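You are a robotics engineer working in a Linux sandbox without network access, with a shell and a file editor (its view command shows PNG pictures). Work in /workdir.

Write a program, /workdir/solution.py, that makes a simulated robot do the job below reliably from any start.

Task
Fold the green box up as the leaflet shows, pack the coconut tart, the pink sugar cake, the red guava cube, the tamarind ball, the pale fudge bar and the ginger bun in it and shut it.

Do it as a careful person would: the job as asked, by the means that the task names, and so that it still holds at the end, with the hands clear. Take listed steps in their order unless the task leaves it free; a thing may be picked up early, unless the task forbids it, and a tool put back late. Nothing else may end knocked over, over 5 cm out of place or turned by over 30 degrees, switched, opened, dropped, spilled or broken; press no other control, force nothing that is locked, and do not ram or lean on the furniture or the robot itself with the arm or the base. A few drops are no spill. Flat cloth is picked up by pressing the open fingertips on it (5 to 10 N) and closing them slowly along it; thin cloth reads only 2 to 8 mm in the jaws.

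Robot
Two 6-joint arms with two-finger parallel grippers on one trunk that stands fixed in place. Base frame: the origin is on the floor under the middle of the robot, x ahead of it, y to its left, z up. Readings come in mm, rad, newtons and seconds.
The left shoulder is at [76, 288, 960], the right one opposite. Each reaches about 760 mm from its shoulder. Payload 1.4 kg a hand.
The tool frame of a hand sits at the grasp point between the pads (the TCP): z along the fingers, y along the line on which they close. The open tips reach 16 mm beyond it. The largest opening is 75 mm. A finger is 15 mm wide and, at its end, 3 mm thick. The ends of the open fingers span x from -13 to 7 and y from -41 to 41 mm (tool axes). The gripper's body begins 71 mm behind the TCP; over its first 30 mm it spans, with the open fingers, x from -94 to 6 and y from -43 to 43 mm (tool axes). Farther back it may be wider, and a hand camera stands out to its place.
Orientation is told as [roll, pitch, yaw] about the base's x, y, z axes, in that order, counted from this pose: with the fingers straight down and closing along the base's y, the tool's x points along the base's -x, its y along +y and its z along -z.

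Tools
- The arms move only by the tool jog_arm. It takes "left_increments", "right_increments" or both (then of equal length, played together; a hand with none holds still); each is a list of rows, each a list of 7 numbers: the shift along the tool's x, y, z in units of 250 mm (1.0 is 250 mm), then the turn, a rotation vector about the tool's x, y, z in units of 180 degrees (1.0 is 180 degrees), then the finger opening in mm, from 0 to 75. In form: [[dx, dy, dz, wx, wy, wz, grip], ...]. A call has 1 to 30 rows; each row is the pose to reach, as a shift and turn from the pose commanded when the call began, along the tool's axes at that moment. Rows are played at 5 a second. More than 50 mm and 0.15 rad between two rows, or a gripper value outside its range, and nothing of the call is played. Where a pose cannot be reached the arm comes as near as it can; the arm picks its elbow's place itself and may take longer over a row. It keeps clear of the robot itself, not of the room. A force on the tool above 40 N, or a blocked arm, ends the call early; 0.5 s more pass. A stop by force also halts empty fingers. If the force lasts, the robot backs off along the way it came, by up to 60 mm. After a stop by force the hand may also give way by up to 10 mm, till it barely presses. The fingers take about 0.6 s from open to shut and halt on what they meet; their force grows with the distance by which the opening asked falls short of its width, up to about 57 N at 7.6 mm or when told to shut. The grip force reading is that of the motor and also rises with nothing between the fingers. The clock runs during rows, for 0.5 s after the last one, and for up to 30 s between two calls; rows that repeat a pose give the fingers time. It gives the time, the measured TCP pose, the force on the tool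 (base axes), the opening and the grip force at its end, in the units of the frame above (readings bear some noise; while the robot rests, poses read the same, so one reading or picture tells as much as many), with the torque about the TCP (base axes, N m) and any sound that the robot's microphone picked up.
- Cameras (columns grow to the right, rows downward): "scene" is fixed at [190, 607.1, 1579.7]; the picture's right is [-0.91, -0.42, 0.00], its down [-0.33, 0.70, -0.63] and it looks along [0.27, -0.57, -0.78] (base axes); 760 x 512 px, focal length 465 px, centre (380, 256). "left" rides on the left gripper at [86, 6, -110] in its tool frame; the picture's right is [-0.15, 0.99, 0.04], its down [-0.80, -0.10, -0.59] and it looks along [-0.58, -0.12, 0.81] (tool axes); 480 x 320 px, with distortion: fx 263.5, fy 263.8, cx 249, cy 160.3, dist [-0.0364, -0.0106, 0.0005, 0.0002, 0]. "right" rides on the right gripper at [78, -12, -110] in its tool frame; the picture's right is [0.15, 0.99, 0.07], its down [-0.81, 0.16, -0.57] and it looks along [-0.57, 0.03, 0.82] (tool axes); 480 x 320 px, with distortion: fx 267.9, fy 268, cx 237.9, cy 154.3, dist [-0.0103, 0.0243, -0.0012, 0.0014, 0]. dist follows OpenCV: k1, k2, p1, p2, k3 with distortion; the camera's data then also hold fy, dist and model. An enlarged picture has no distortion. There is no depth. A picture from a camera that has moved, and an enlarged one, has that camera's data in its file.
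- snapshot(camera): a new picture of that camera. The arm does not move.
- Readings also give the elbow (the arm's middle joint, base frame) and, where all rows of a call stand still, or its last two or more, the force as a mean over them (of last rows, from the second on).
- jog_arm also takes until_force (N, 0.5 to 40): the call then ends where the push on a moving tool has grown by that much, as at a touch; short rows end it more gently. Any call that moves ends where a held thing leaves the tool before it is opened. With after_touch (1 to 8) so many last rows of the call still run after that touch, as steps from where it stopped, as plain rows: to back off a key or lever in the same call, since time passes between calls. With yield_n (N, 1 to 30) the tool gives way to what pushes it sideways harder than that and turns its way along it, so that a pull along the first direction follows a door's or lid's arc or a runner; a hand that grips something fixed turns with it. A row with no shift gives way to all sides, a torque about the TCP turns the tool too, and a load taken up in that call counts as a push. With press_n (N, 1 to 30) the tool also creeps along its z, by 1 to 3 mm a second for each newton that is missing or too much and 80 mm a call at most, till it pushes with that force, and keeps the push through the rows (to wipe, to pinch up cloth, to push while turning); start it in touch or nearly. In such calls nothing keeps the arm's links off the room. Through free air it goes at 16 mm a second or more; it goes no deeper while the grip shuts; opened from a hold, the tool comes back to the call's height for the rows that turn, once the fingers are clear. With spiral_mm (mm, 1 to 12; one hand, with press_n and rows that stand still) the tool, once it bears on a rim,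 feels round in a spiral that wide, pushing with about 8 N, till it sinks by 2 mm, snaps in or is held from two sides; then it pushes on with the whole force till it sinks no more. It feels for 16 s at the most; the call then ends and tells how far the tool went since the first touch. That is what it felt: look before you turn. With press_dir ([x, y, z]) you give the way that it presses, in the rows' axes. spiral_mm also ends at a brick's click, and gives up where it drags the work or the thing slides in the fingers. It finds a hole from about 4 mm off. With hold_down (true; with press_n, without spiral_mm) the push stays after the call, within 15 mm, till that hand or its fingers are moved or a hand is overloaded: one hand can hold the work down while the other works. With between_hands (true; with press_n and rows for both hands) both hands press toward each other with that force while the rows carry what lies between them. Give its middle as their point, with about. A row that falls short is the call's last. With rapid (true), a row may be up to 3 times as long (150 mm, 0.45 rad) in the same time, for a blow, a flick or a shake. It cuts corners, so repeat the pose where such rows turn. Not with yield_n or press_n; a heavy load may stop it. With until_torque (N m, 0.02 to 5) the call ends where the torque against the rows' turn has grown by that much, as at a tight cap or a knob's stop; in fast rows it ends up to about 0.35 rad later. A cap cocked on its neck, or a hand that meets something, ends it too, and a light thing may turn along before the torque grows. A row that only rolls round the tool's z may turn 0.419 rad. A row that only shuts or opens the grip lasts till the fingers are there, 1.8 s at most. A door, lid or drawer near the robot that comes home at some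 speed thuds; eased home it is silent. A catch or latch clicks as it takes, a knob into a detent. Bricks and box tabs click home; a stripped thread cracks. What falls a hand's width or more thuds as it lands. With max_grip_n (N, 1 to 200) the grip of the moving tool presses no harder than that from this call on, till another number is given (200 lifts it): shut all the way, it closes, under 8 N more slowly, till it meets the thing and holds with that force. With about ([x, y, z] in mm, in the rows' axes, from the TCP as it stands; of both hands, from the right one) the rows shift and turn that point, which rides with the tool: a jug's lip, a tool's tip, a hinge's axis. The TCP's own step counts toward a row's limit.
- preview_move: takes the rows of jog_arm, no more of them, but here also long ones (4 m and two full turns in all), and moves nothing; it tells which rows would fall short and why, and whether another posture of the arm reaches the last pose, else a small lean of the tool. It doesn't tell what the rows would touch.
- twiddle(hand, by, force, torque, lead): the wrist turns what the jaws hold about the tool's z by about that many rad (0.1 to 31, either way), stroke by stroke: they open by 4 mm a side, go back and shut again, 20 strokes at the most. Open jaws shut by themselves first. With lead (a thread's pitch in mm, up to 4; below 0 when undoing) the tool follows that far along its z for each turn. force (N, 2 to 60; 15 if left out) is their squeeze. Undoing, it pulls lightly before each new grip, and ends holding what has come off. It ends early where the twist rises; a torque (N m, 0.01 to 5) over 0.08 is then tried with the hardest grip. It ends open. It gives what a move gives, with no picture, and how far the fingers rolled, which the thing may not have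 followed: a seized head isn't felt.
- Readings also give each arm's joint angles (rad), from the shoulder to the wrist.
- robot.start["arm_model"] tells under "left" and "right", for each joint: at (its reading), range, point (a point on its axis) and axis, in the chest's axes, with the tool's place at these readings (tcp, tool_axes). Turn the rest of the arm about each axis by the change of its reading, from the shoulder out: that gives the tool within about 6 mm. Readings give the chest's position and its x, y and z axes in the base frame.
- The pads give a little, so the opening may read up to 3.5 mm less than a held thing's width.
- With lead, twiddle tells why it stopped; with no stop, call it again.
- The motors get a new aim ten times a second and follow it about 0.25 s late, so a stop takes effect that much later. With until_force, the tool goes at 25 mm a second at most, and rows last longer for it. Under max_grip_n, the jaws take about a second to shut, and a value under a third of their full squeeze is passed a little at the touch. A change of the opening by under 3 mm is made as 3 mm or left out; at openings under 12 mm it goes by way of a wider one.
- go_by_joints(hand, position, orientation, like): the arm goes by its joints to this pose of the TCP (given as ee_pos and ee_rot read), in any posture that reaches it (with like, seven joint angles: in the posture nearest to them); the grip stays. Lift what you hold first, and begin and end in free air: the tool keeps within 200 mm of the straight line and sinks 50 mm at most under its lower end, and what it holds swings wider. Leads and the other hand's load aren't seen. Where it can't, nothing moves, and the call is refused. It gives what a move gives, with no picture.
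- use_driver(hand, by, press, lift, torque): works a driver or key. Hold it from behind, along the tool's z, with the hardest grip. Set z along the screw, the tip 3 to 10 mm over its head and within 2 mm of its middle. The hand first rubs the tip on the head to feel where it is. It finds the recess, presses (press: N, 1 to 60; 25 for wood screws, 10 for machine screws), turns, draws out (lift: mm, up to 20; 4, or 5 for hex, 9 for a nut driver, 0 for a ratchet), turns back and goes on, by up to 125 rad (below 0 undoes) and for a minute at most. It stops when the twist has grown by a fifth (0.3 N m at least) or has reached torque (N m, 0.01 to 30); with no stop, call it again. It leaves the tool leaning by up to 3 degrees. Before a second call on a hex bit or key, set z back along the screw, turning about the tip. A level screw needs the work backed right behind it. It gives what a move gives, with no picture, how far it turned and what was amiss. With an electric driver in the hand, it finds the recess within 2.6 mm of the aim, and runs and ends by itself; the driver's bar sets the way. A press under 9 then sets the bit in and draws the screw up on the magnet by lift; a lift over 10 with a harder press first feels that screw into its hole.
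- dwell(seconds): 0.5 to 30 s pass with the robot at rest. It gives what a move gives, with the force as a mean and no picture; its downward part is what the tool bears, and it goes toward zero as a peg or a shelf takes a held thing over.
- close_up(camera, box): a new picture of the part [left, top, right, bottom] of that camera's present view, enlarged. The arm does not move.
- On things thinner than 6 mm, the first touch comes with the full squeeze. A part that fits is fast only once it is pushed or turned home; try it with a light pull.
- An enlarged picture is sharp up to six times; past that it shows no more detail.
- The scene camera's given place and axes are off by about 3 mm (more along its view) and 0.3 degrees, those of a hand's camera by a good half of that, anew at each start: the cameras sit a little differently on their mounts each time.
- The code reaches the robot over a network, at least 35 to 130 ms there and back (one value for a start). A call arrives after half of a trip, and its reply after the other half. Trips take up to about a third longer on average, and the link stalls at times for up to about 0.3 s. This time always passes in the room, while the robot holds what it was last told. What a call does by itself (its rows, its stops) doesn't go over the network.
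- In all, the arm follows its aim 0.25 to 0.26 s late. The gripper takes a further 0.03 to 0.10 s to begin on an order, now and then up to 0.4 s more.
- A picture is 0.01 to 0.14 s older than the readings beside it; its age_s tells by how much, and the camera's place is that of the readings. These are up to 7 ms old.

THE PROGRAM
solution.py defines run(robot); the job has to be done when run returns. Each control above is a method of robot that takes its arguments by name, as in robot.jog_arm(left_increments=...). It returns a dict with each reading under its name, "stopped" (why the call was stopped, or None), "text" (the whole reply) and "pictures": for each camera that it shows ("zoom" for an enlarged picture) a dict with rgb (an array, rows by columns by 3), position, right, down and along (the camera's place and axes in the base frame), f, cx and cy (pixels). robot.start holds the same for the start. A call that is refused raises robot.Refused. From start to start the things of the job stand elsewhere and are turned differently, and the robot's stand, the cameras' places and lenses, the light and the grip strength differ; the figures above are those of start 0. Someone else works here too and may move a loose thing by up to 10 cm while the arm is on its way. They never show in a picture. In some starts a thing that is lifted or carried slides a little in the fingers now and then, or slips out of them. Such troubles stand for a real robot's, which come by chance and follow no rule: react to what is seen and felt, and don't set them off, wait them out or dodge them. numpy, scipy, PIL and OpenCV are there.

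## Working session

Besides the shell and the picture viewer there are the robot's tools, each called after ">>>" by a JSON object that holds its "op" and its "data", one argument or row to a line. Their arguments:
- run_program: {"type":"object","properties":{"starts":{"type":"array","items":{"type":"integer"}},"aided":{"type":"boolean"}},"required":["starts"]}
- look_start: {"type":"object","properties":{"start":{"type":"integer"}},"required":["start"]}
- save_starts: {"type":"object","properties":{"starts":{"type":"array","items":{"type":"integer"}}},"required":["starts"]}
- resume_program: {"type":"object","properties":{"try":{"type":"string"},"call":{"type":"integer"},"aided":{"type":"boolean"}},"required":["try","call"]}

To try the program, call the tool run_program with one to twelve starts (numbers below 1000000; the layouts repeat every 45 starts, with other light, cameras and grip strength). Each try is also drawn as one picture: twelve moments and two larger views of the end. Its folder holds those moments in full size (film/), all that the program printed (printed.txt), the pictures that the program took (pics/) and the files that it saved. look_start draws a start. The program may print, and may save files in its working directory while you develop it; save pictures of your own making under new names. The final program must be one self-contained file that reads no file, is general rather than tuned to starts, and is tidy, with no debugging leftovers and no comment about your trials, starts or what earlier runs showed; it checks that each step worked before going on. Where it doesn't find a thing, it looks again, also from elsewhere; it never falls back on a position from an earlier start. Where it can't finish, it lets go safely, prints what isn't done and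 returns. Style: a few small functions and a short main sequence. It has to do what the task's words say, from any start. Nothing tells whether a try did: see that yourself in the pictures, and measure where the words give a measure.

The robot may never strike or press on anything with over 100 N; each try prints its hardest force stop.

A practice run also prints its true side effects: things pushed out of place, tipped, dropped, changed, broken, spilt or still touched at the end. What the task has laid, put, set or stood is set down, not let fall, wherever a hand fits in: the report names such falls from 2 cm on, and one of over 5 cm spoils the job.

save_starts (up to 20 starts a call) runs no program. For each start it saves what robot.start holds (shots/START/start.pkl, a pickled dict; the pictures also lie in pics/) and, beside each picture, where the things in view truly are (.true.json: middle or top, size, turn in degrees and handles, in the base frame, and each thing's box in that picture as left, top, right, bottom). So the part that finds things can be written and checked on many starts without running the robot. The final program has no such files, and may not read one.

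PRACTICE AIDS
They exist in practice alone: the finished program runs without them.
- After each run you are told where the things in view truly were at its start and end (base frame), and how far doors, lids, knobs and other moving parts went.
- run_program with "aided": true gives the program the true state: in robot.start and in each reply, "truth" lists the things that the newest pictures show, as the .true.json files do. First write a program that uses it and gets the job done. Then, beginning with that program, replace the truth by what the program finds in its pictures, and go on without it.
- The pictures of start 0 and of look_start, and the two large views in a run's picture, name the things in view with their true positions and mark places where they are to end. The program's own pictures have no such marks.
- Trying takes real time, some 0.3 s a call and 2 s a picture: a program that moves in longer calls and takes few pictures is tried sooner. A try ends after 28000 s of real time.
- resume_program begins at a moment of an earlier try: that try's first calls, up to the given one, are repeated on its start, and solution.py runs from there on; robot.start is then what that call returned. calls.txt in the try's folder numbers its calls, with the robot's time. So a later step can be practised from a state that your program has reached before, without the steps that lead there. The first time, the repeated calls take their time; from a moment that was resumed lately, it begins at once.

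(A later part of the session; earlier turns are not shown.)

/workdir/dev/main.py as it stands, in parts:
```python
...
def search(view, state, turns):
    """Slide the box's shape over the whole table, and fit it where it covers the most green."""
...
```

>>> {"op": "run_program", "data": {
  "starts": [0,2,4,7,9,11,12,13,15,16,17,18],
  "aided": true
}}

```text
start 0: the program ran to its end; ended at 1958 s after 1073 calls; force stops 1, the hardest at 44 N; side effects: none; picture: runs/131_start0/film.png
truly, at the start (base frame, mm): green box middle [428.0, 93.0, 738.0], turned 19.0 degrees; coconut tart middle [664.0, -187.0, 751.0], turned -24.0 degrees; green box inside top [427.0, 95.0, 739.0], turned 19.0 degrees; pink sugar cake middle [620.0, -255.0, 752.0], turned -53.0 degrees; red guava cube middle [514.0, -202.0, 752.0], turned 165.0 degrees; tamarind ball middle [566.0, -325.0, 753.0], turned 88.0 degrees; pale fudge bar middle [590.0, -146.0, 750.0], turned -166.0 degrees; ginger bun middle [499.0, -278.0, 752.0], turned 173.0 degrees; green box left side middle [307.0, 51.0, 738.0], turned to 0.0 degrees (shut 90.0, open 0.0); green box left back ear middle [273.0, 149.0, 738.0], turned to 0.0 degrees (shut 90.0, open 0.0); green box left front ear middle [341.0, -48.0, 738.0], turned to 0.0 degrees (shut 90.0, open 0.0); green box back wall middle [394.0, 191.0, 738.0], turned to -0.0 degrees (shut 90.0, open 0.0); green box front wall middle [462.0, -4.0, 738.0], turned to -0.0 degrees (shut 90.0, open 0.0); green box wall top middle [470.0, -28.0, 738.0], turned to -0.0 degrees (shut 90.0, open 0.0); green box left lid wing middle [249.0, 248.0, 738.0], turned to 0.0 degrees (shut 90.0, open 0.0); green box inner wall middle [478.0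, -51.0, 738.0], turned to 0.0 degrees (shut 90.0, open 0.0)
truly, at the end (base frame, mm): green box middle [374.0, 202.0, 738.0], turned 71.0 degrees; green box inside top [372.0, 202.0, 739.0], turned 71.0 degrees; green box lid middle [368.0, 204.0, 777.0], turned to 94.9 degrees (shut 90.0, open 0.0); green box wall top middle [448.0, 177.0, 782.0], turned to 80.1 degrees (shut 90.0, open 0.0); green box left lid wing middle [337.0, 106.0, 761.0], turned to 87.5 degrees (shut 90.0, open 0.0); green box left side middle [340.0, 101.0, 760.0], turned to 89.6 degrees (shut 90.0, open 0.0); green box lid flap middle [437.0, 180.0, 757.0], turned to 96.3 degrees (shut 90.0, open 0.0); green box inner wall middle [445.0, 178.0, 761.0], turned to 98.8 degrees (shut 90.0, open 0.0); green box back wall middle [296.0, 228.0, 760.0], turned to 87.7 degrees (shut 90.0, open 0.0); green box front wall middle [451.0, 176.0, 760.0], turned to 89.4 degrees (shut 90.0, open 0.0); green box left back ear middle [274.0, 149.0, 759.0], turned to 90.3 degrees (shut 90.0, open 0.0); green box left front ear middle [423.0, 101.0, 760.0], turned to 89.5 degrees (shut 90.0, open 0.0); green box right lid wing middle [402.0, 301.0, 761.0], turned to 87.5 degrees (shut 90.0, open 0.0); green box right back ear middle [326.0, 305.0, 759.0], turned to 89.4 degrees (shut 90.0, open 0.0); green box right side middle [408.0, 303.0, 760.0], turned to 89.9 degrees (shut 90.0, open 0.0); leaflet middle [707.0, 161.0, 869.0], turned -90.0 degrees
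truly, parts that move: green box left side turns from 90 (shut) to 0 (open) degrees: 0 at the start, 0 to 135.4 on the way, 89.6 at the end; green box left back ear turns from 90 (shut) to 0 (open) degrees: 0 at the start, -1.6 to 149.5 on the way, 90.3 at the end; green box left front ear turns from 90 (shut) to 0 (open) degrees: 0 at the start, -1.5 to 147.5 on the way, 89.5 at the end; green box back wall turns from 90 (shut) to 0 (open) degrees: -0 at the start, -1 to 87.7 on the way, 87.7 at the end; green box front wall turns from 90 (shut) to 0 (open) degrees: -0 at the start, -1.6 to 91.2 on the way, 89.4 at the end; green box wall top turns from 90 (shut) to 0 (open) degrees: -0 at the start, -0.1 to 96 on the way, 80.1 at the end; green box left lid wing turns from 90 (shut) to 0 (open) degrees: 0 at the start, 0 to 115.6 on the way, 87.5 at the end; green box inner wall turns from 90 (shut) to 0 (open) degrees: 0 at the start, 0 to 110 on the way, 98.8 at the end
FAILED shut

start 2: the program ran to its end; ended at 1946 s after 1006 calls; force stops 0; side effects: none; picture: runs/131_start2/film.png
truly, at the start (base frame, mm): green box middle [454.0, 43.0, 740.0], turned 21.0 degrees; coconut tart middle [495.0, -316.0, 753.0], turned 88.0 degrees; green box inside top [453.0, 44.0, 742.0], turned 21.0 degrees; pink sugar cake middle [440.0, -214.0, 755.0], turned 171.0 degrees; red guava cube middle [369.0, -251.0, 755.0], turned -102.0 degrees; tamarind ball middle [427.0, -287.0, 757.0], turned 91.0 degrees; pale fudge bar middle [538.0, -268.0, 752.0], turned 150.0 degrees; ginger bun middle [393.0, -175.0, 755.0], turned 69.0 degrees; green box left side middle [334.0, -4.0, 740.0], turned to 0.0 degrees (shut 90.0, open 0.0); green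 box left back ear middle [298.0, 92.0, 740.0], turned to 0.0 degrees (shut 90.0, open 0.0); baking tray middle [446.0, -262.0, 743.0], turned -112.0 degrees; green box left front ear middle [373.0, -102.0, 740.0], turned to 0.0 degrees (shut 90.0, open 0.0); green box left lid wing middle [270.0, 190.0, 740.0], turned to 0.0 degrees (shut 90.0, open 0.0); green box back wall middle [417.0, 139.0, 740.0], turned to -0.0 degrees (shut 90.0, open 0.0); green box front wall middle [491.0, -53.0, 740.0], turned to -0.0 degrees (shut 90.0, open 0.0); green box lid middle [381.0, 230.0, 740.0], turned to 0.0 degrees (shut 90.0, open 0.0)
truly, at the end (base frame, mm): green box middle [397.0, 209.0, 740.0], turned 63.0 degrees; green box inside top [395.0, 210.0, 742.0], turned 63.0 degrees; green box lid middle [393.0, 211.0, 780.0], turned to 92.0 degrees (shut 90.0, open 0.0); green box wall top middle [467.0, 174.0, 784.0], turned to 80.7 degrees (shut 90.0, open 0.0); green box inner wall middle [464.0, 176.0, 763.0], turned to 98.2 degrees (shut 90.0, open 0.0); green box lid flap middle [458.0, 178.0, 759.0], turned to 96.7 degrees (shut 90.0, open 0.0); green box front wall middle [470.0, 173.0, 762.0], turned to 89.4 degrees (shut 90.0, open 0.0); green box left lid wing middle [349.0, 118.0, 763.0], turned to 87.4 degrees (shut 90.0, open 0.0); green box left front ear middle [431.0, 103.0, 762.0], turned to 89.5 degrees (shut 90.0, open 0.0); green box left side middle [349.0, 114.0, 762.0], turned to 89.4 degrees (shut 90.0, open 0.0); green box back wall middle [324.0, 245.0, 762.0], turned to 90.5 degrees (shut 90.0, open 0.0); green box right lid wing middle [440.0, 302.0, 763.0], turned to 87.4 degrees (shut 90.0, open 0.0); green box right side middle [444.0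, 305.0, 762.0], turned to 89.6 degrees (shut 90.0, open 0.0); baking tray middle [452.0, -256.0, 743.0], turned -112.0 degrees; leaflet middle [806.0, 57.0, 872.0], turned -95.0 degrees
truly, parts that move: green box left side turns from 90 (shut) to 0 (open) degrees: 0 at the start, 0 to 137.7 on the way, 89.4 at the end; green box left back ear turns from 90 (shut) to 0 (open) degrees: 0 at the start, -4.9 to 148 on the way, 88.8 at the end; green box left front ear turns from 90 (shut) to 0 (open) degrees: 0 at the start, -4.7 to 150.2 on the way, 89.5 at the end; green box left lid wing turns from 90 (shut) to 0 (open) degrees: 0 at the start, 0 to 112.6 on the way, 87.4 at the end; green box back wall turns from 90 (shut) to 0 (open) degrees: -0 at the start, -0.9 to 90.6 on the way, 90.5 at the end; green box front wall turns from 90 (shut) to 0 (open) degrees: -0 at the start, -3.9 to 91.1 on the way, 89.4 at the end; green box lid turns from 90 (shut) to 0 (open) degrees: 0 at the start, -0.5 to 92 on the way, 92 at the end; green box wall top turns from 90 (shut) to 0 (open) degrees: -0 at the start, -0.1 to 96.9 on the way, 80.7 at the end
FAILED shut

start 4: the program ran to its end; ended at 1683 s after 838 calls; force stops 1, the hardest at 40 N; side effects: none; picture: runs/131_start4/film.png
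truly, at the start (base frame, mm): green box middle [378.0, 124.0, 750.0], turned 30.0 degrees; coconut tart middle [407.0, -208.0, 762.0], turned -38.0 degrees; green box inside top [377.0, 126.0, 751.0], turned 30.0 degrees; pink sugar cake middle [273.0, -198.0, 763.0], turned 86.0 degrees; red guava cube middle [346.0, -104.0, 763.0], turned 24.0 degrees; tamarind ball middle [345.0, -191.0, 766.0], turned 157.0 degrees; pale fudge bar middle [438.0, -142.0, 762.0], turned -50.0 degrees; ginger bun middle [264.0, -104.0, 764.0], turned -49.0 degrees; green box left side middle [267.0, 60.0, 750.0], turned to 0.0 degrees (shut 90.0, open 0.0); baking tray middle [344.0, -158.0, 752.0], turned -92.0 degrees; green box left front ear middle [320.0, -31.0, 750.0], turned to 0.0 degrees (shut 90.0, open 0.0); green box left back ear middle [216.0, 149.0, 750.0], turned to 0.0 degrees (shut 90.0, open 0.0); green box front wall middle [430.0, 35.0, 750.0], turned to -0.0 degrees (shut 90.0, open 0.0); green box back wall middle [326.0, 214.0, 750.0], turned to -0.0 degrees (shut 90.0, open 0.0); green box wall top middle [443.0, 14.0, 750.0], turned to -0.0 degrees (shut 90.0, open 0.0); green box inner wall middle [455.0, -7.0, 750.0], turned to 0.0 degrees (shut 90.0, open 0.0)
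truly, at the end (base frame, mm): green box middle [388.0, 195.0, 750.0], turned 60.0 degrees; green box inside top [386.0, 196.0, 751.0], turned 60.0 degrees; green box left side middle [335.0, 102.0, 771.0], turned to 89.6 degrees (shut 90.0, open 0.0); green box back wall middle [316.0, 235.0, 771.0], turned to 88.1 degrees (shut 90.0, open 0.0); green box lid middle [382.0, 198.0, 789.0], turned to 94.5 degrees (shut 90.0, open 0.0); baking tray middle [345.0, -158.0, 752.0], turned -92.0 degrees; green box wall top middle [456.0, 156.0, 793.0], turned to 80.9 degrees (shut 90.0, open 0.0); green box lid flap middle [446.0, 162.0, 769.0], turned to 96.5 degrees (shut 90.0, open 0.0); green box inner wall middle [453.0, 158.0, 773.0], turned to 98.0 degrees (shut 90.0, open 0.0); green box right back ear middle [360.0, 305.0, 771.0], turned to 89.4 degrees (shut 90.0, open 0.0); green box front wall middle [459.0, 155.0, 771.0], turned to 89.4 degrees (shut 90.0, open 0.0); green box right lid wing middle [434.0, 286.0, 773.0], turned to 87.5 degrees (shut 90.0, open 0.0); green box right side middle [440.0, 288.0, 771.0], turned to 89.9 degrees (shut 90.0, open 0.0)
truly, parts that move: green box left side turns from 90 (shut) to 0 (open) degrees: 0 at the start, 0 to 134 on the way, 89.6 at the end; green box left front ear turns from 90 (shut) to 0 (open) degrees: 0 at the start, -0.8 to 148.9 on the way, 89.5 at the end; green box left back ear turns from 90 (shut) to 0 (open) degrees: 0 at the start, -0.5 to 149.5 on the way, 88.8 at the end; green box front wall turns from 90 (shut) to 0 (open) degrees: -0 at the start, -0.4 to 91 on the way, 89.4 at the end; green box back wall turns from 90 (shut) to 0 (open) degrees: -0 at the start, -0.4 to 89.7 on the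 way, 88.1 at the end; green box wall top turns from 90 (shut) to 0 (open) degrees: -0 at the start, -0.1 to 97.6 on the way, 80.9 at the end; green box inner wall turns from 90 (shut) to 0 (open) degrees: 0 at the start, 0 to 106 on the way, 98 at the end; green box left lid wing turns from 90 (shut) to 0 (open) degrees: 0 at the start, 0 to 114.6 on the way, 87.5 at the end

start 7: the program ran to its end; ended at 1928 s after 998 calls; force stops 0; side effects: none; picture: runs/131_start7/film.png
truly, at the start (base frame, mm): green box middle [317.0, 155.0, 734.0], turned -27.0 degrees; coconut tart middle [611.0, -345.0, 747.0], turned -88.0 degrees; green box inside top [318.0, 157.0, 735.0], turned -27.0 degrees; pink sugar cake middle [669.0, -341.0, 747.0], turned -69.0 degrees; red guava cube middle [548.0, -294.0, 749.0], turned 148.0 degrees; tamarind ball middle [621.0, -252.0, 751.0], turned 45.0 degrees; pale fudge bar middle [500.0, -249.0, 746.0], turned 10.0 degrees; ginger bun middle [599.0, -180.0, 747.0], turned 156.0 degrees; green box wall top middle [259.0, 41.0, 734.0], turned to -0.0 degrees (shut 90.0, open 0.0); green box front wall middle [270.0, 63.0, 734.0], turned to -0.0 degrees (shut 90.0, open 0.0); green box inner wall middle [248.0, 19.0, 734.0], turned to 0.0 degrees (shut 90.0, open 0.0); green box right front ear middle [384.0, 3.0, 734.0], turned to 0.0 degrees (shut 90.0, open 0.0); green box left front ear middle [156.0, 119.0, 734.0], turned to 0.0 degrees (shut 90.0, open 0.0); green box right side middle [432.0, 97.0, 734.0], turned to 0.0 degrees (shut 90.0, open 0.0); green box left side middle [203.0, 213.0, 734.0], turned to 0.0 degrees (shut 90.0, open 0.0); green box back wall middle [364.0, 247.0,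 734.0], turned to -0.0 degrees (shut 90.0, open 0.0)
truly, at the end (base frame, mm): green box inside top [365.0, 204.0, 735.0], turned 63.0 degrees; green box lid middle [363.0, 205.0, 773.0], turned to 92.0 degrees (shut 90.0, open 0.0); green box wall top middle [437.0, 168.0, 778.0], turned to 78.1 degrees (shut 90.0, open 0.0); green box inner wall middle [434.0, 169.0, 757.0], turned to 100.7 degrees (shut 90.0, open 0.0); green box lid flap middle [428.0, 172.0, 753.0], turned to 97.8 degrees (shut 90.0, open 0.0); green box front wall middle [440.0, 166.0, 755.0], turned to 89.5 degrees (shut 90.0, open 0.0); green box left side middle [319.0, 108.0, 755.0], turned to 89.6 degrees (shut 90.0, open 0.0); green box back wall middle [294.0, 240.0, 755.0], turned to 90.6 degrees (shut 90.0, open 0.0); green box right lid wing middle [411.0, 296.0, 757.0], turned to 87.4 degrees (shut 90.0, open 0.0); green box right side middle [415.0, 298.0, 755.0], turned to 89.6 degrees (shut 90.0, open 0.0); green box right back ear middle [336.0, 311.0, 755.0], turned to 94.1 degrees (shut 90.0, open 0.0); leaflet middle [690.0, 180.0, 865.0], turned -96.0 degrees; baking tray middle [600.0, -286.0, 736.0], turned 35.0 degrees
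truly, parts that move: green box wall top turns from 90 (shut) to 0 (open) degrees: -0 at the start, -0.1 to 97.5 on the way, 78.1 at the end; green box front wall turns from 90 (shut) to 0 (open) degrees: -0 at the start, -3 to 91 on the way, 89.5 at the end; green box inner wall turns from 90 (shut) to 0 (open) degrees: 0 at the start, 0 to 111.3 on the way, 100.7 at the end; green box right front ear turns from 90 (shut) to 0 (open) degrees: 0 at the start, -21.9 to 149.7 on the way, 89.5 at the end; green box left front ear turns from 90 (shut) to 0 (open) degrees: 0 at the start, -3.5 to 150 on the way, 89.6 at the end; green box right side turns from 90 (shut) to 0 (open) degrees: 0 at the start, 0 to 145.5 on the way, 89.6 at the end; green box left side turns from 90 (shut) to 0 (open) degrees: 0 at the start, 0 to 136.9 on the way, 89.6 at the end; green box back wall turns from 90 (shut) to 0 (open) degrees: -0 at the start, -0.6 to 90.6 on the way, 90.6 at the end
FAILED shut

start 9: the program ran to its end; ended at 1945 s after 987 calls; force stops 0; side effects: none; picture: runs/131_start9/film.png
truly, at the start (base frame, mm): green box middle [392.0, 101.0, 744.0], turned 13.0 degrees; coconut tart middle [536.0, -147.0, 757.0], turned 127.0 degrees; green box inside top [392.0, 102.0, 745.0], turned 13.0 degrees; pink sugar cake middle [569.0, -217.0, 758.0], turned 37.0 degrees; red guava cube middle [490.0, -241.0, 758.0], turned 95.0 degrees; tamarind ball middle [621.0, -266.0, 760.0], turned -51.0 degrees; pale fudge bar middle [468.0, -172.0, 756.0], turned 83.0 degrees; ginger bun middle [550.0, -311.0, 758.0], turned -107.0 degrees; green box left side middle [267.0, 72.0, 744.0], turned to 0.0 degrees (shut 90.0, open 0.0);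 green box left front ear middle [291.0, -31.0, 744.0], turned to 0.0 degrees (shut 90.0, open 0.0); green box front wall middle [415.0, 0.0, 744.0], turned to -0.0 degrees (shut 90.0, open 0.0); green box left back ear middle [245.0, 172.0, 744.0], turned to 0.0 degrees (shut 90.0, open 0.0); green box wall top middle [421.0, -24.0, 744.0], turned to -0.0 degrees (shut 90.0, open 0.0); green box inner wall middle [426.0, -48.0, 744.0], turned to 0.0 degrees (shut 90.0, open 0.0); green box back wall middle [369.0, 201.0, 744.0], turned to -0.0 degrees (shut 90.0, open 0.0); green box left lid wing middle [231.0, 273.0, 744.0], turned to 0.0 degrees (shut 90.0, open 0.0)
truly, at the end (base frame, mm): green box inside top [403.0, 207.0, 745.0], turned 67.0 degrees; green box left side middle [363.0, 108.0, 766.0], turned to 88.8 degrees (shut 90.0, open 0.0); green box back wall middle [329.0, 238.0, 766.0], turned to 87.2 degrees (shut 90.0, open 0.0); green box lid middle [398.0, 209.0, 789.0], turned to 90.9 degrees (shut 90.0, open 0.0); green box lid flap middle [467.0, 180.0, 775.0], turned to 97.5 degrees (shut 90.0, open 0.0); green box wall top middle [477.0, 176.0, 788.0], turned to 79.8 degrees (shut 90.0, open 0.0); baking tray middle [542.0, -222.0, 746.0], turned 23.0 degrees; green box inner wall middle [474.0, 177.0, 767.0], turned to 99.1 degrees (shut 90.0, open 0.0); green box front wall middle [480.0, 174.0, 766.0], turned to 89.4 degrees (shut 90.0, open 0.0)
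truly, parts that move: green box left side turns from 90 (shut) to 0 (open) degrees: 0 at the start, 0 to 137.1 on the way, 88.8 at the end; green box left front ear turns from 90 (shut) to 0 (open) degrees: 0 at the start, -3.8 to 149.6 on the way, 89.5 at the end; green box front wall turns from 90 (shut) to 0 (open) degrees: -0 at the start, -1.7 to 91.1 on the way, 89.4 at the end; green box left back ear turns from 90 (shut) to 0 (open) degrees: 0 at the start, -4 to 148.5 on the way, 88.1 at the end; green box wall top turns from 90 (shut) to 0 (open) degrees: -0 at the start, -0.1 to 96.6 on the way, 79.8 at the end; green box inner wall turns from 90 (shut) to 0 (open) degrees: 0 at the start, 0 to 110 on the way, 99.1 at the end; green box back wall turns from 90 (shut) to 0 (open) degrees: -0 at the start, -0.9 to 89.2 on the way, 87.2 at the end; green box left lid wing turns from 90 (shut) to 0 (open) degrees: 0 at the start, 0 to 115.6 on the way, 87.1 at the end

start 11: the program ran to its end; ended at 1753 s after 927 calls; force stops 1, the hardest at 40 N; side effects: none; picture: runs/131_start11/film.png
truly, at the start (base frame, mm): green box middle [483.0, -34.0, 736.0], turned -19.0 degrees; coconut tart middle [554.0, -305.0, 749.0], turned -26.0 degrees; green box inside top [483.0, -32.0, 737.0], turned -19.0 degrees; pink sugar cake middle [610.0, -450.0, 751.0], turned 139.0 degrees; red guava cube middle [544.0, -375.0, 751.0], turned -14.0 degrees; tamarind ball middle [463.0, -406.0, 752.0], turned -29.0 degrees; pale fudge bar middle [465.0, -318.0, 750.0], turned -95.0 degrees; ginger bun middle [520.0, -487.0, 749.0], turned 160.0 degrees; green box left side middle [361.0, 8.0, 736.0], turned to 0.0 degrees (shut 90.0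, open 0.0); green box left front ear middle [327.0, -92.0, 736.0], turned to 0.0 degrees (shut 90.0, open 0.0); green box left back ear middle [395.0, 105.0, 736.0], turned to 0.0 degrees (shut 90.0, open 0.0); green box front wall middle [449.0, -131.0, 736.0], turned to -0.0 degrees (shut 90.0, open 0.0); green box wall top middle [441.0, -155.0, 736.0], turned to -0.0 degrees (shut 90.0, open 0.0); green box inner wall middle [433.0, -178.0, 736.0], turned to 0.0 degrees (shut 90.0, open 0.0); green box back wall middle [516.0, 64.0, 736.0], turned to -0.0 degrees (shut 90.0, open 0.0); green box left lid wing middle [437.0, 198.0, 736.0], turned to 0.0 degrees (shut 90.0, open 0.0)
truly, at the end (base frame, mm): green box inside top [396.0, 203.0, 737.0], turned 67.0 degrees; green box left lid wing middle [355.0, 109.0, 759.0], turned to 87.5 degrees (shut 90.0, open 0.0); green box left side middle [356.0, 105.0, 758.0], turned to 90.0 degrees (shut 90.0, open 0.0); green box back wall middle [323.0, 234.0, 758.0], turned to 90.0 degrees (shut 90.0, open 0.0); baking tray middle [525.0, -395.0, 739.0], turned 21.0 degrees; green box lid middle [393.0, 205.0, 776.0], turned to 92.3 degrees (shut 90.0, open 0.0); green box wall top middle [470.0, 172.0, 780.0], turned to 80.1 degrees (shut 90.0, open 0.0); green box lid flap middle [460.0, 176.0, 756.0], turned to 99.1 degrees (shut 90.0, open 0.0); green box inner wall middle [467.0, 174.0, 759.0], turned to 98.8 degrees (shut 90.0, open 0.0); green box front wall middle [473.0, 171.0, 758.0], turned to 89.4 degrees (shut 90.0, open 0.0)
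truly, parts that move: green box left side turns from 90 (shut) to 0 (open) degrees: 0 at the start, 0 to 136.8 on the way, 90 at the end; green box left front ear turns from 90 (shut) to 0 (open) degrees: 0 at the start, -3.4 to 149.4 on the way, 89.6 at the end; green box left back ear turns from 90 (shut) to 0 (open) degrees: 0 at the start, -3.6 to 147.7 on the way, 89 at the end; green box front wall turns from 90 (shut) to 0 (open) degrees: -0 at the start, -2.8 to 91.1 on the way, 89.4 at the end; green box wall top turns from 90 (shut) to 0 (open) degrees: -0 at the start, -0.1 to 97.9 on the way, 80.1 at the end; green box inner wall turns from 90 (shut) to 0 (open) degrees: 0 at the start, 0 to 111 on the way, 98.8 at the end; green box back wall turns from 90 (shut) to 0 (open) degrees: -0 at the start, -0.9 to 90.6 on the way, 90 at the end; green box left lid wing turns from 90 (shut) to 0 (open) degrees: 0 at the start, 0 to 117.5 on the way, 87.5 at the end

start 12: the program ran to its end; ended at 877 s after 419 calls; force stops 0; side effects: sweet box front is still touched; sweet box roll is still touched; sweet box inner is still touched; sweet box does not stay where it was left; picture: runs/131_start12/film.png
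truly, at the start (base frame, mm): green box middle [471.0, 58.0, 732.0], turned 26.0 degrees; coconut tart middle [680.0, -335.0, 745.0], turned -158.0 degrees; green box inside top [471.0, 59.0, 734.0], turned 26.0 degrees; pink sugar cake middle [545.0, -337.0, 746.0], turned -179.0 degrees; red guava cube middle [605.0, -330.0, 747.0], turned -29.0 degrees; tamarind ball middle [540.0, -219.0, 749.0], turned 141.0 degrees; pale fudge bar middle [696.0, -247.0, 746.0], turned 143.0 degrees; ginger bun middle [622.0, -230.0, 746.0], turned -31.0 degrees; green box left side middle [356.0, 1.0, 732.0], turned to 0.0 degrees (shut 90.0, open 0.0); green box left back ear middle [311.0, 93.0, 732.0], turned to 0.0 degrees (shut 90.0, open 0.0); green box left front ear middle [403.0, -93.0, 732.0], turned to 0.0 degrees (shut 90.0, open 0.0); green box left lid wing middle [275.0, 189.0, 732.0], turned to 0.0 degrees (shut 90.0, open 0.0); green box back wall middle [426.0, 150.0, 732.0], turned to -0.0 degrees (shut 90.0, open 0.0); green box front wall middle [517.0, -35.0, 732.0], turned to -0.0 degrees (shut 90.0, open 0.0); green box lid middle [383.0, 238.0, 732.0], turned to -0.0 degrees (shut 90.0, open 0.0); green box wall top middle [528.0, -57.0, 732.0], turned to -0.0 degrees (shut 90.0, open 0.0)
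truly, at the end (base frame, mm): green box middle [358.0, -441.0, 947.0], turned -30.0 degrees; coconut tart middle [680.0, -335.0, 745.0], turned -158.0 degrees; green box inside top [359.0, -439.0, 947.0], turned -30.0 degrees; red guava cube middle [605.0, -330.0, 747.0], turned -29.0 degrees; tamarind ball middle [540.0, -219.0, 749.0], turned 141.0 degrees; pale fudge bar middle [696.0, -247.0, 746.0], turned 143.0 degrees; ginger bun middle [622.0, -230.0, 746.0], turned -31.0 degrees; green box left front ear middle [250.0, -457.0, 981.0], turned to 88.2 degrees (shut 90.0, open 0.0); green box inner wall middle [320.0, -488.0, 1012.0], turned to 121.6 degrees (shut 90.0, open 0.0); green box front wall middle [313.0, -505.0, 995.0], turned to 69.3 degrees (shut 90.0, open 0.0); green box wall top middle [310.0, -503.0, 1019.0], turned to -0.7 degrees (shut 90.0, open 0.0); green box left side middle [267.0, -381.0, 951.0], turned to 89.7 degrees (shut 90.0, open 0.0); green box right front ear middle [387.0, -535.0, 1004.0], turned to 88.2 degrees (shut 90.0, open 0.0); green box left back ear middle [329.0, -330.0, 929.0], turned to 87.8 degrees (shut 90.0, open 0.0); green box right side middle [450.0, -486.0, 982.0], turned to 89.7 degrees (shut 90.0, open 0.0); green box back wall middle [410.0, -359.0, 912.0], turned to -2.2 degrees (shut 90.0, open 0.0)
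truly, parts that move: green box left side turns from 90 (shut) to 0 (open) degrees: 0 at the start, 0 to 137.1 on the way, 89.7 at the end; green box left back ear turns from 90 (shut) to 0 (open) degrees: 0 at the start, -4 to 149 on the way, 87.8 at the end; green box left front ear turns from 90 (shut) to 0 (open) degrees: 0 at the start, -3.8 to 149.7 on the way, 88.2 at the end; green box left lid wing turns from 90 (shut) to 0 (open) degrees: 0 at the start, 0 to 0 on the way, 0 at the end; green box back wall turns from 90 (shut) to 0 (open) degrees: -0 at the start, -2.2 to 13 on the way, -2.2 at the end; green box front wall turns from 90 (shut) to 0 (open) degrees: -0 at the start, -1.6 to 90.7 on the way, 69.3 at the end; green box lid turns from 90 (shut) to 0 (open) degrees: -0 at the start, -1.5 to 4.3 on the way, 1.7 at the end; green box wall top turns from 90 (shut) to 0 (open) degrees: -0 at the start, -0.7 to 73.1 on the way, -0.7 at the end
FAILED front_wall_over

start 13: the program ran to its end; ended at 1817 s after 930 calls; force stops 0; side effects: none; picture: runs/131_start13/film.png
truly, at the start (base frame, mm): green box middle [425.0, 213.0, 745.0], turned 41.0 degrees; coconut tart middle [551.0, -240.0, 758.0], turned 42.0 degrees; green box inside top [424.0, 214.0, 747.0], turned 41.0 degrees; pink sugar cake middle [496.0, -97.0, 760.0], turned 116.0 degrees; red guava cube middle [593.0, -151.0, 760.0], turned -15.0 degrees; tamarind ball middle [533.0, -166.0, 762.0], turned -146.0 degrees; pale fudge bar middle [618.0, -206.0, 759.0], turned -85.0 degrees; ginger bun middle [572.0, -94.0, 759.0], turned 158.0 degrees; green box left side middle [329.0, 128.0, 745.0], turned to 0.0 degrees (shut 90.0, open 0.0);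 green box left back ear middle [261.0, 205.0, 745.0], turned to 0.0 degrees (shut 90.0, open 0.0); green box left front ear middle [399.0, 49.0, 745.0], turned to 0.0 degrees (shut 90.0, open 0.0); baking tray middle [574.0, -160.0, 748.0], turned -153.0 degrees; green box left lid wing middle [201.0, 287.0, 745.0], turned to 0.0 degrees (shut 90.0, open 0.0); green box back wall middle [357.0, 290.0, 745.0], turned to -0.0 degrees (shut 90.0, open 0.0); green box front wall middle [493.0, 135.0, 745.0], turned to -0.0 degrees (shut 90.0, open 0.0); green box wall top middle [510.0, 117.0, 745.0], turned to -0.0 degrees (shut 90.0, open 0.0)
truly, at the end (base frame, mm): green box inside top [398.0, 208.0, 747.0], turned 62.0 degrees; green box lid middle [394.0, 210.0, 785.0], turned to 94.1 degrees (shut 90.0, open 0.0); green box wall top middle [469.0, 170.0, 789.0], turned to 80.4 degrees (shut 90.0, open 0.0); green box inner wall middle [465.0, 172.0, 769.0], turned to 98.5 degrees (shut 90.0, open 0.0); green box lid flap middle [458.0, 176.0, 765.0], turned to 97.4 degrees (shut 90.0, open 0.0); green box front wall middle [471.0, 169.0, 767.0], turned to 89.4 degrees (shut 90.0, open 0.0); green box left side middle [349.0, 113.0, 767.0], turned to 89.6 degrees (shut 90.0, open 0.0); green box back wall middle [326.0, 245.0, 767.0], turned to 88.5 degrees (shut 90.0, open 0.0); green box right lid wing middle [443.0, 300.0, 769.0], turned to 87.5 degrees (shut 90.0, open 0.0); green box right side middle [449.0, 301.0, 767.0], turned to 89.6 degrees (shut 90.0, open 0.0); baking tray middle [574.0, -160.0, 748.0], turned -153.0 degrees; leaflet middle [818.0, 317.0, 877.0], turned -81.0 degrees
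truly, parts that move: green box left side turns from 90 (shut) to 0 (open) degrees: 0 at the start, 0 to 136 on the way, 89.6 at the end; green box left back ear turns from 90 (shut) to 0 (open) degrees: 0 at the start, -2.4 to 148.9 on the way, 88.8 at the end; green box left front ear turns from 90 (shut) to 0 (open) degrees: 0 at the start, -2.3 to 149.4 on the way, 89.8 at the end; green box left lid wing turns from 90 (shut) to 0 (open) degrees: 0 at the start, 0 to 114.6 on the way, 87.5 at the end; green box back wall turns from 90 (shut) to 0 (open) degrees: -0 at the start, -1 to 90.6 on the way, 88.5 at the end; green box front wall turns from 90 (shut) to 0 (open) degrees: -0 at the start, -1.5 to 91.3 on the way, 89.4 at the end; green box wall top turns from 90 (shut) to 0 (open) degrees: -0 at the start, -0.1 to 97.3 on the way, 80.4 at the end; green box inner wall turns from 90 (shut) to 0 (open) degrees: -0 at the start, -0 to 109.8 on the way, 98.5 at the end
FAILED shut

start 15: the program ran to its end; ended at 1348 s after 658 calls; force stops 1, the hardest at 63 N; side effects: sweet box is still touched; picture: runs/131_start15/film.png
truly, at the start (base frame, mm): green box middle [369.0, 193.0, 733.0], turned 10.0 degrees; coconut tart middle [394.0, -237.0, 746.0], turned 177.0 degrees; green box inside top [369.0, 195.0, 735.0], turned 10.0 degrees; pink sugar cake middle [473.0, -268.0, 747.0], turned -83.0 degrees; red guava cube middle [514.0, -157.0, 748.0], turned 89.0 degrees; tamarind ball middle [409.0, -130.0, 750.0], turned 110.0 degrees; pale fudge bar middle [444.0, -80.0, 746.0], turned -91.0 degrees; ginger bun middle [522.0, -73.0, 748.0], turned 18.0 degrees; green box left front ear middle [262.0, 67.0, 733.0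], turned to 0.0 degrees (shut 90.0, open 0.0); green box front wall middle [387.0, 92.0, 733.0], turned to -0.0 degrees (shut 90.0, open 0.0); green box wall top middle [392.0, 67.0, 733.0], turned to -0.0 degrees (shut 90.0, open 0.0); green box inner wall middle [396.0, 43.0, 733.0], turned to 0.0 degrees (shut 90.0, open 0.0); green box left side middle [243.0, 171.0, 733.0], turned to 0.0 degrees (shut 90.0, open 0.0); baking tray middle [460.0, -151.0, 735.0], turned -18.0 degrees; green box right front ear middle [514.0, 112.0, 733.0], turned to 0.0 degrees (shut 90.0, open 0.0); green box left back ear middle [225.0, 272.0, 733.0], turned to 0.0 degrees (shut 90.0, open 0.0)
truly, at the end (base frame, mm): green box middle [385.0, 191.0, 789.0], turned -1.0 degrees; coconut tart middle [394.0, -237.0, 746.0], turned 177.0 degrees; green box inside top [385.0, 193.0, 789.0], turned -1.0 degrees; red guava cube middle [514.0, -157.0, 748.0], turned 89.0 degrees; tamarind ball middle [409.0, -130.0, 750.0], turned 110.0 degrees; ginger bun middle [522.0, -73.0, 748.0], turned 18.0 degrees; green box inner wall middle [384.0, 152.0, 856.0], turned to 99.0 degrees (shut 90.0, open 0.0); green box front wall middle [384.0, 145.0, 860.0], turned to 89.4 degrees (shut 90.0, open 0.0); green box wall top middle [384.0, 163.0, 874.0], turned to 79.9 degrees (shut 90.0, open 0.0); green box left side middle [278.0, 208.0, 805.0], turned to 88.5 degrees (shut 90.0, open 0.0); green box right side middle [492.0, 203.0, 805.0], turned to 88.6 degrees (shut 90.0, open 0.0); green box left back ear middle [304.0, 266.0, 751.0], turned to 87.3 degrees (shut 90.0, open 0.0); green box back wall middle [387.0, 272.0, 733.0], turned to 42.6 degrees (shut 90.0, open 0.0); green box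 right back ear middle [469.0, 262.0, 751.0], turned to 87.8 degrees (shut 90.0, open 0.0); green box left lid wing middle [277.0, 376.0, 746.0], turned to 51.5 degrees (shut 90.0, open 0.0); green box lid middle [389.0, 370.0, 733.0], turned to 0.1 degrees (shut 90.0, open 0.0)
truly, parts that move: green box left front ear turns from 90 (shut) to 0 (open) degrees: 0 at the start, -0.9 to 148.8 on the way, 89.5 at the end; green box front wall turns from 90 (shut) to 0 (open) degrees: -0 at the start, -0.7 to 91.4 on the way, 89.4 at the end; green box wall top turns from 90 (shut) to 0 (open) degrees: -0 at the start, -0.1 to 95.8 on the way, 79.9 at the end; green box inner wall turns from 90 (shut) to 0 (open) degrees: 0 at the start, 0 to 109.6 on the way, 99 at the end; green box left side turns from 90 (shut) to 0 (open) degrees: 0 at the start, 0 to 134 on the way, 88.5 at the end; green box right front ear turns from 90 (shut) to 0 (open) degrees: 0 at the start, -25.2 to 150.3 on the way, 89.5 at the end; green box left back ear turns from 90 (shut) to 0 (open) degrees: 0 at the start, -0.7 to 149 on the way, 87.3 at the end; green box back wall turns from 90 (shut) to 0 (open) degrees: -0 at the start, -0.7 to 77.4 on the way, 42.6 at the end
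FAILED flap_in

start 16: the program ran to its end; ended at 434 s after 190 calls; force stops 0; side effects: none; picture: runs/131_start16/film.png
truly, at the start (base frame, mm): green box middle [403.0, 201.0, 741.0], turned -165.0 degrees; coconut tart middle [479.0, -428.0, 753.0], turned -72.0 degrees; green box inside top [403.0, 200.0, 742.0], turned -165.0 degrees; pink sugar cake middle [532.0, -343.0, 756.0], turned -47.0 degrees; red guava cube middle [483.0, -362.0, 756.0], turned 103.0 degrees; tamarind ball middle [446.0, -262.0, 757.0], turned -89.0 degrees; pale fudge bar middle [559.0, -401.0, 754.0], turned 77.0 degrees; ginger bun middle [542.0, -245.0, 755.0], turned -103.0 degrees; green box right back ear middle [306.0, 69.0, 741.0], turned to 0.0 degrees (shut 90.0, open 0.0); green box right lid wing middle [342.0, -27.0, 741.0], turned to 0.0 degrees (shut 90.0, open 0.0); green box right side middle [279.0, 168.0, 741.0], turned to 0.0 degrees (shut 90.0, open 0.0); green box back wall middle [430.0, 101.0, 741.0], turned to -0.0 degrees (shut 90.0, open 0.0); green box lid middle [455.0, 7.0, 741.0], turned to 0.0 degrees (shut 90.0, open 0.0); green box right front ear middle [252.0, 269.0, 741.0], turned to 0.0 degrees (shut 90.0, open 0.0); green box lid flap middle [480.0, -84.0, 741.0], turned to 0.0 degrees (shut 90.0, open 0.0); green box front wall middle [376.0, 301.0, 741.0], turned to -0.0 degrees (shut 90.0, open 0.0)
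truly, at the end (base frame, mm): green box middle [343.0, 386.0, 741.0], turned -162.0 degrees; coconut tart middle [479.0, -428.0, 753.0], turned -72.0 degrees; green box inside top [344.0, 384.0, 742.0], turned -162.0 degrees; pink sugar cake middle [532.0, -343.0, 756.0], turned -47.0 degrees; red guava cube middle [483.0, -362.0, 756.0], turned 103.0 degrees; tamarind ball middle [446.0, -262.0, 757.0], turned -89.0 degrees; pale fudge bar middle [559.0, -401.0, 754.0], turned 77.0 degrees; ginger bun middle [542.0, -245.0, 755.0], turned -103.0 degrees; green box back wall middle [375.0, 288.0, 741.0], turned to -0.0 degrees (shut 90.0, open 0.0); green box lid middle [405.0, 194.0, 741.0], turned to 0.0 degrees (shut 90.0, open 0.0); green box right back ear middle [253.0, 249.0, 741.0], turned to 0.1 degrees (shut 90.0, open 0.0); green box right lid wing middle [293.0, 156.0, 741.0], turned to 0.1 degrees (shut 90.0, open 0.0); green box left back ear middle [490.0, 325.0, 756.0], turned to 0.0 degrees (shut 90.0, open 0.0); green box right side middle [221.0, 347.0, 741.0], turned to 0.2 degrees (shut 90.0, open 0.0); green box left lid wing middle [518.0, 228.0, 741.0], turned to 0.1 degrees (shut 90.0, open 0.0); green box lid flap middle [433.0, 105.0, 741.0], turned to 0.0 degrees (shut 90.0, open 0.0)
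truly, parts that move: green box right back ear turns from 90 (shut) to 0 (open) degrees: 0 at the start, 0 to 0.1 on the way, 0.1 at the end; green box right lid wing turns from 90 (shut) to 0 (open) degrees: 0 at the start, 0 to 0.1 on the way, 0.1 at the end; green box right side turns from 90 (shut) to 0 (open) degrees: 0 at the start, 0 to 0.2 on the way, 0.2 at the end; green box back wall turns from 90 (shut) to 0 (open) degrees: -0 at the start, -0 to 0.2 on the way, -0 at the end; green box lid turns from 90 (shut) to 0 (open) degrees: 0 at the start, 0 to 0 on the way, 0 at the end; green box right front ear turns from 90 (shut) to 0 (open) degrees: 0 at the start, 0 to 0 on the way, -0 at the end; green box lid flap turns from 90 (shut) to 0 (open) degrees: 0 at the start, 0 to 0 on the way, 0 at the end; green box front wall turns from 90 (shut) to 0 (open) degrees: -0 at the start, -0 to 0.1 on the way, 0 at the end
FAILED sides_up

start 17: the program ran to its end; ended at 1698 s after 865 calls; force stops 1, the hardest at 48 N; side effects: none; picture: runs/131_start17/film.png
truly, at the start (base frame, mm): green box middle [489.0, 269.0, 745.0], turned -6.0 degrees; coconut tart middle [507.0, -222.0, 757.0], turned 52.0 degrees; green box inside top [490.0, 271.0, 746.0], turned -6.0 degrees; pink sugar cake middle [489.0, -163.0, 759.0], turned -96.0 degrees; red guava cube middle [572.0, -146.0, 759.0], turned -112.0 degrees; tamarind ball middle [473.0, -111.0, 761.0], turned 142.0 degrees; pale fudge bar middle [580.0, -196.0, 757.0], turned -8.0 degrees; ginger bun middle [516.0, -76.0, 759.0], turned -115.0 degrees; green box left front ear middle [352.0, 177.0, 745.0], turned to 0.0 degrees (shut 90.0, open 0.0); green box inner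 wall middle [474.0, 117.0, 745.0], turned to 0.0 degrees (shut 90.0, open 0.0); green box wall top middle [477.0, 142.0, 745.0], turned to -0.0 degrees (shut 90.0, open 0.0); green box front wall middle [479.0, 166.0, 745.0], turned to -0.0 degrees (shut 90.0, open 0.0); green box left side middle [362.0, 282.0, 745.0], turned to 0.0 degrees (shut 90.0, open 0.0); green box left back ear middle [372.0, 384.0, 745.0], turned to 0.0 degrees (shut 90.0, open 0.0); green box right front ear middle [606.0, 152.0, 745.0], turned to 0.0 degrees (shut 90.0, open 0.0); green box back wall middle [500.0, 372.0, 745.0], turned to -0.0 degrees (shut 90.0, open 0.0)
truly, at the end (base frame, mm): green box inside top [390.0, 188.0, 746.0], turned 61.0 degrees; green box left side middle [340.0, 94.0, 766.0], turned to 89.3 degrees (shut 90.0, open 0.0); green box back wall middle [320.0, 227.0, 766.0], turned to 90.4 degrees (shut 90.0, open 0.0); green box lid middle [387.0, 190.0, 785.0], turned to 91.8 degrees (shut 90.0, open 0.0); green box wall top middle [460.0, 149.0, 788.0], turned to 80.8 degrees (shut 90.0, open 0.0); green box lid flap middle [452.0, 154.0, 765.0], turned to 96.5 degrees (shut 90.0, open 0.0); green box inner wall middle [457.0, 151.0, 768.0], turned to 98.1 degrees (shut 90.0, open 0.0); green box front wall middle [463.0, 148.0, 766.0], turned to 89.4 degrees (shut 90.0, open 0.0); green box right lid wing middle [439.0, 278.0, 768.0], turned to 87.5 degrees (shut 90.0, open 0.0)
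truly, parts that move: green box left front ear turns from 90 (shut) to 0 (open) degrees: 0 at the start, -5.4 to 149.7 on the way, 89.6 at the end; green box inner wall turns from 90 (shut) to 0 (open) degrees: 0 at the start, 0 to 108.7 on the way, 98.1 at the end; green box wall top turns from 90 (shut) to 0 (open) degrees: -0 at the start, -0.1 to 97.9 on the way, 80.8 at the end; green box front wall turns from 90 (shut) to 0 (open) degrees: -0 at the start, -2.5 to 91.4 on the way, 89.4 at the end; green box left side turns from 90 (shut) to 0 (open) degrees: 0 at the start, 0 to 138.1 on the way, 89.3 at the end; green box left back ear turns from 90 (shut) to 0 (open) degrees: 0 at the start, -5.6 to 148.8 on the way, 88.9 at the end; green box right front ear turns from 90 (shut) to 0 (open) degrees: 0 at the start, -25.3 to 150.4 on the way, 89.6 at the end; green box back wall turns from 90 (shut) to 0 (open) degrees: -0 at the start, -0.9 to 90.6 on the way, 90.4 at the end

start 18: the program ran to its end; ended at 1773 s after 879 calls; force stops 1, the hardest at 40 N; side effects: none; picture: runs/131_start18/film.png
truly, at the start (base frame, mm): green box middle [533.0, 209.0, 744.0], turned 40.0 degrees; coconut tart middle [513.0, -108.0, 756.0], turned -45.0 degrees; green box inside top [532.0, 211.0, 746.0], turned 40.0 degrees; pink sugar cake middle [392.0, -165.0, 758.0], turned -172.0 degrees; red guava cube middle [459.0, -201.0, 759.0], turned -166.0 degrees; tamarind ball middle [410.0, -99.0, 761.0], turned -138.0 degrees; pale fudge bar middle [431.0, -257.0, 757.0], turned 118.0 degrees; ginger bun middle [347.0, -247.0, 757.0], turned -53.0 degrees; baking tray middle [431.0, -168.0, 746.0], turned 159.0 degrees; green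 box left back ear middle [369.0, 207.0, 744.0], turned to 0.0 degrees (shut 90.0, open 0.0); green box left side middle [434.0, 128.0, 744.0], turned to 0.0 degrees (shut 90.0, open 0.0); green box left lid wing middle [312.0, 291.0, 744.0], turned to 0.0 degrees (shut 90.0, open 0.0); green box left front ear middle [501.0, 47.0, 744.0], turned to 0.0 degrees (shut 90.0, open 0.0); green box back wall middle [467.0, 289.0, 744.0], turned to -0.0 degrees (shut 90.0, open 0.0); green box lid middle [405.0, 364.0, 744.0], turned to 0.0 degrees (shut 90.0, open 0.0); green box front wall middle [599.0, 130.0, 744.0], turned to -0.0 degrees (shut 90.0, open 0.0)
truly, at the end (base frame, mm): green box middle [400.0, 201.0, 744.0], turned 61.0 degrees; green box inside top [398.0, 202.0, 746.0], turned 61.0 degrees; green box left side middle [347.0, 108.0, 766.0], turned to 89.6 degrees (shut 90.0, open 0.0); green box back wall middle [328.0, 242.0, 766.0], turned to 88.6 degrees (shut 90.0, open 0.0); green box lid middle [394.0, 204.0, 784.0], turned to 94.0 degrees (shut 90.0, open 0.0); baking tray middle [431.0, -168.0, 746.0], turned 159.0 degrees; green box wall top middle [468.0, 163.0, 788.0], turned to 80.3 degrees (shut 90.0, open 0.0); green box lid flap middle [458.0, 168.0, 763.0], turned to 97.3 degrees (shut 90.0, open 0.0); green box inner wall middle [465.0, 165.0, 767.0], turned to 98.6 degrees (shut 90.0, open 0.0); green box front wall middle [471.0, 161.0, 766.0], turned to 89.4 degrees (shut 90.0, open 0.0); green box right back ear middle [372.0, 311.0, 766.0], turned to 91.1 degrees (shut 90.0, open 0.0)
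truly, parts that move: green box left back ear turns from 90 (shut) to 0 (open) degrees: 0 at the start, -1.4 to 148.8 on the way, 88.9 at the end; green box left side turns from 90 (shut) to 0 (open) degrees: 0 at the start, 0 to 135 on the way, 89.6 at the end; green box left lid wing turns from 90 (shut) to 0 (open) degrees: 0 at the start, 0 to 115.5 on the way, 87.5 at the end; green box left front ear turns from 90 (shut) to 0 (open) degrees: 0 at the start, -1.4 to 148.8 on the way, 89.5 at the end; green box back wall turns from 90 (shut) to 0 (open) degrees: -0 at the start, -0.9 to 90.6 on the way, 88.6 at the end; green box lid turns from 90 (shut) to 0 (open) degrees: 0 at the start, -0.3 to 94 on the way, 94 at the end; green box front wall turns from 90 (shut) to 0 (open) degrees: -0 at the start, -0.6 to 91.1 on the way, 89.4 at the end; green box lid flap turns from 90 (shut) to 0 (open) degrees: 0 at the start, 0 to 164.8 on the way, 97.3 at the end
```

```bash
cd /workdir; cat > dev/ls.sh <<'E'
# short log: troubles, stops, missed picks and bad looks
for d in /workdir/runs/$1_start${2:-*}; do echo -n "== ${d##*start}: "; python3 - $d <<'P'
import sys,re
out=[];picks=0
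for l in open(sys.argv[1]+'/log.txt'):
    w=l.split()
    if len(w)<2: continue
    if w[1]=='look':
        e=[abs(float(x)) for x in re.search(r'err \[(.*?)\]',l)[1].split()]
        a=[(n,x,y) for n,x,y in re.findall(r"'([a-z ]+)': \((-?\d+), (-?\d+)\)",l) if abs(int(x)-int(y))>11 and int(y)>-5]
        if max(e[:2])>10 or e[2]>4 or a or 'should' in l: out.append(f"{w[0]} look {' '.join(str(round(x)) for x in e if x==x)} {l.split('sup')[1][2:5]} {' '.join(' '.join(x) for x in a[:2])}{' X'*('should' in l)}")
    elif w[1]=='!!' and 'should' not in l: out.append(w[0]+' !'+l.split('!!')[1].strip()[:60])
    elif w[1]=='stop': out.append(' '.join(w[:3]))
    elif w[1]=='pick': picks+=1
    elif w[1]=='END' or not w[0].isdigit(): out.append(l.strip()[:80])
print(picks,'picks|'+'|'.join(out[:12]))
P
done; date
E
sh dev/ls.sh 131
```

```text
== 0: 7 picks|325 stop go|756 stop go|857 look 6 8 0 .70 lid 39 26|857 !shut: the wings are not inside the walls|863 look 0 6 0 .72 lid 39 26|865 look 6 7 0 .67 lid 39 26|876 look 5 1 0 .73 lid 38 26|920 look 10 3 0 .71 far wing 70 58|920 !shut: the wings are not inside the walls|926 look 10 3 0 .73 far wing 70 58|1024 !shut: the card does not give way|1065 look  .63 back 75 88 lid 73 95
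== 11: 6 picks|340 stop go|819 !shut: the wings are not inside the walls|878 look 1 5 0 .85 near wing 75 88 far wing 71 88|878 !shut: the wings are not inside the walls|884 look 2 6 0 .85 near wing 75 88 far wing 71 88|886 look 5 8 1 .61 far wing 71 88|927 look  .76 lid 79 92|927 END real 2269
== 12: 0 picks|396 look 24 272 10 .00 base 0 42 top 81 3 X|405 look 32 616 31 .00 base 0 18 front 90 72 X|407 look 32 617 31 .00 base 0 19 front 90 72 X|411 look 32 616 30 .00 base 0 20 front 90 71 X|413 look 32 617 30 .00 base 0 21 front 90 70 X|417 look 32 616 30 .00 base 0 20 front 90 70 X|419 look 32 618 30 .00 base 0 21 front 90 69 X
== 13: 8 picks|815 look 13 2 0 .81 |838 look  .77 lid 81 94|838 !shut: the lid is not shut|844 look  .77 lid 80 94|846 look  .85 lid 79 94|867 !shut: the lid is not shut|896 !shut: the lid is not shut|922 !shut: the lid is not shut
== 15: 0 picks|370 stop go|579 !flap_in: the fingers missed the panel|630 look 2 0 0 .32  X|638 look 0 1 0 .33  X|649 look 1 1 0 .28  X
== 16: 0 picks|154 stop go|166 look 38 106 18 .34  X|176 look 38 106 18 .29  X|178 look 38 106 18 .32 near side 80 47 X|182 look 38 106 18 .29  X|184 look 38 106 18 .31 near side 80 47 X|188 look 38 106 18 .30  X|190 look 38 106 18 .21  X
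== 17: 9 picks|359 look 1 0 0 .87 top 12 80 inner 82 99|443 stop go|841 look 14 6 1 .82 |865 look  .65 far wing 76 88|865 END real 2221
== 18: 6 picks|406 stop go|856 look 11 0 1 .80 |879 look 13 3 0 .77 |879 END real 2286
== 2: 10 picks|875 look 6 1 0 .81 near wing 69 86 far wing 70 86|875 !shut: the wings are not inside the walls|881 look 3 0 0 .81 near wing 69 86 far wing 69 86|883 look 4 5 0 .65 near wing 69 86 far wing 69 86|943 look  .76 back 106 91 lid 75 92|943 !shut: the lid is not shut|949 look  .74 back 107 91 lid 75 92|951 look 0 1 0 .71 back 108 91 lid 75 92|971 look  .77 near wing 69 87|971 !shut: the lid is not shut|977 look  .78 near wing 69 87|979 look 10 2 0 .68 near wing 69 87
== 4: 6 picks|469 stop go|838 END real 2177
== 7: 7 picks|459 stop go|904 look  .68 far wing 70 87|904 !shut: the lid is not shut|910 look  .69 far wing 71 87|912 look  .86 far wing 71 87|932 look  .70 far wing 70 87|932 !shut: the lid is not shut|938 look  .69 far wing 70 87|940 look  .82 far wing 70 87|962 look  .70 far wing 71 87|962 !shut: the lid is not shut|968 look  .70 far wing 71 87
== 9: 8 picks|905 !shut: the wings are not inside the walls|987 END real 2478
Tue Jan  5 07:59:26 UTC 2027
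```

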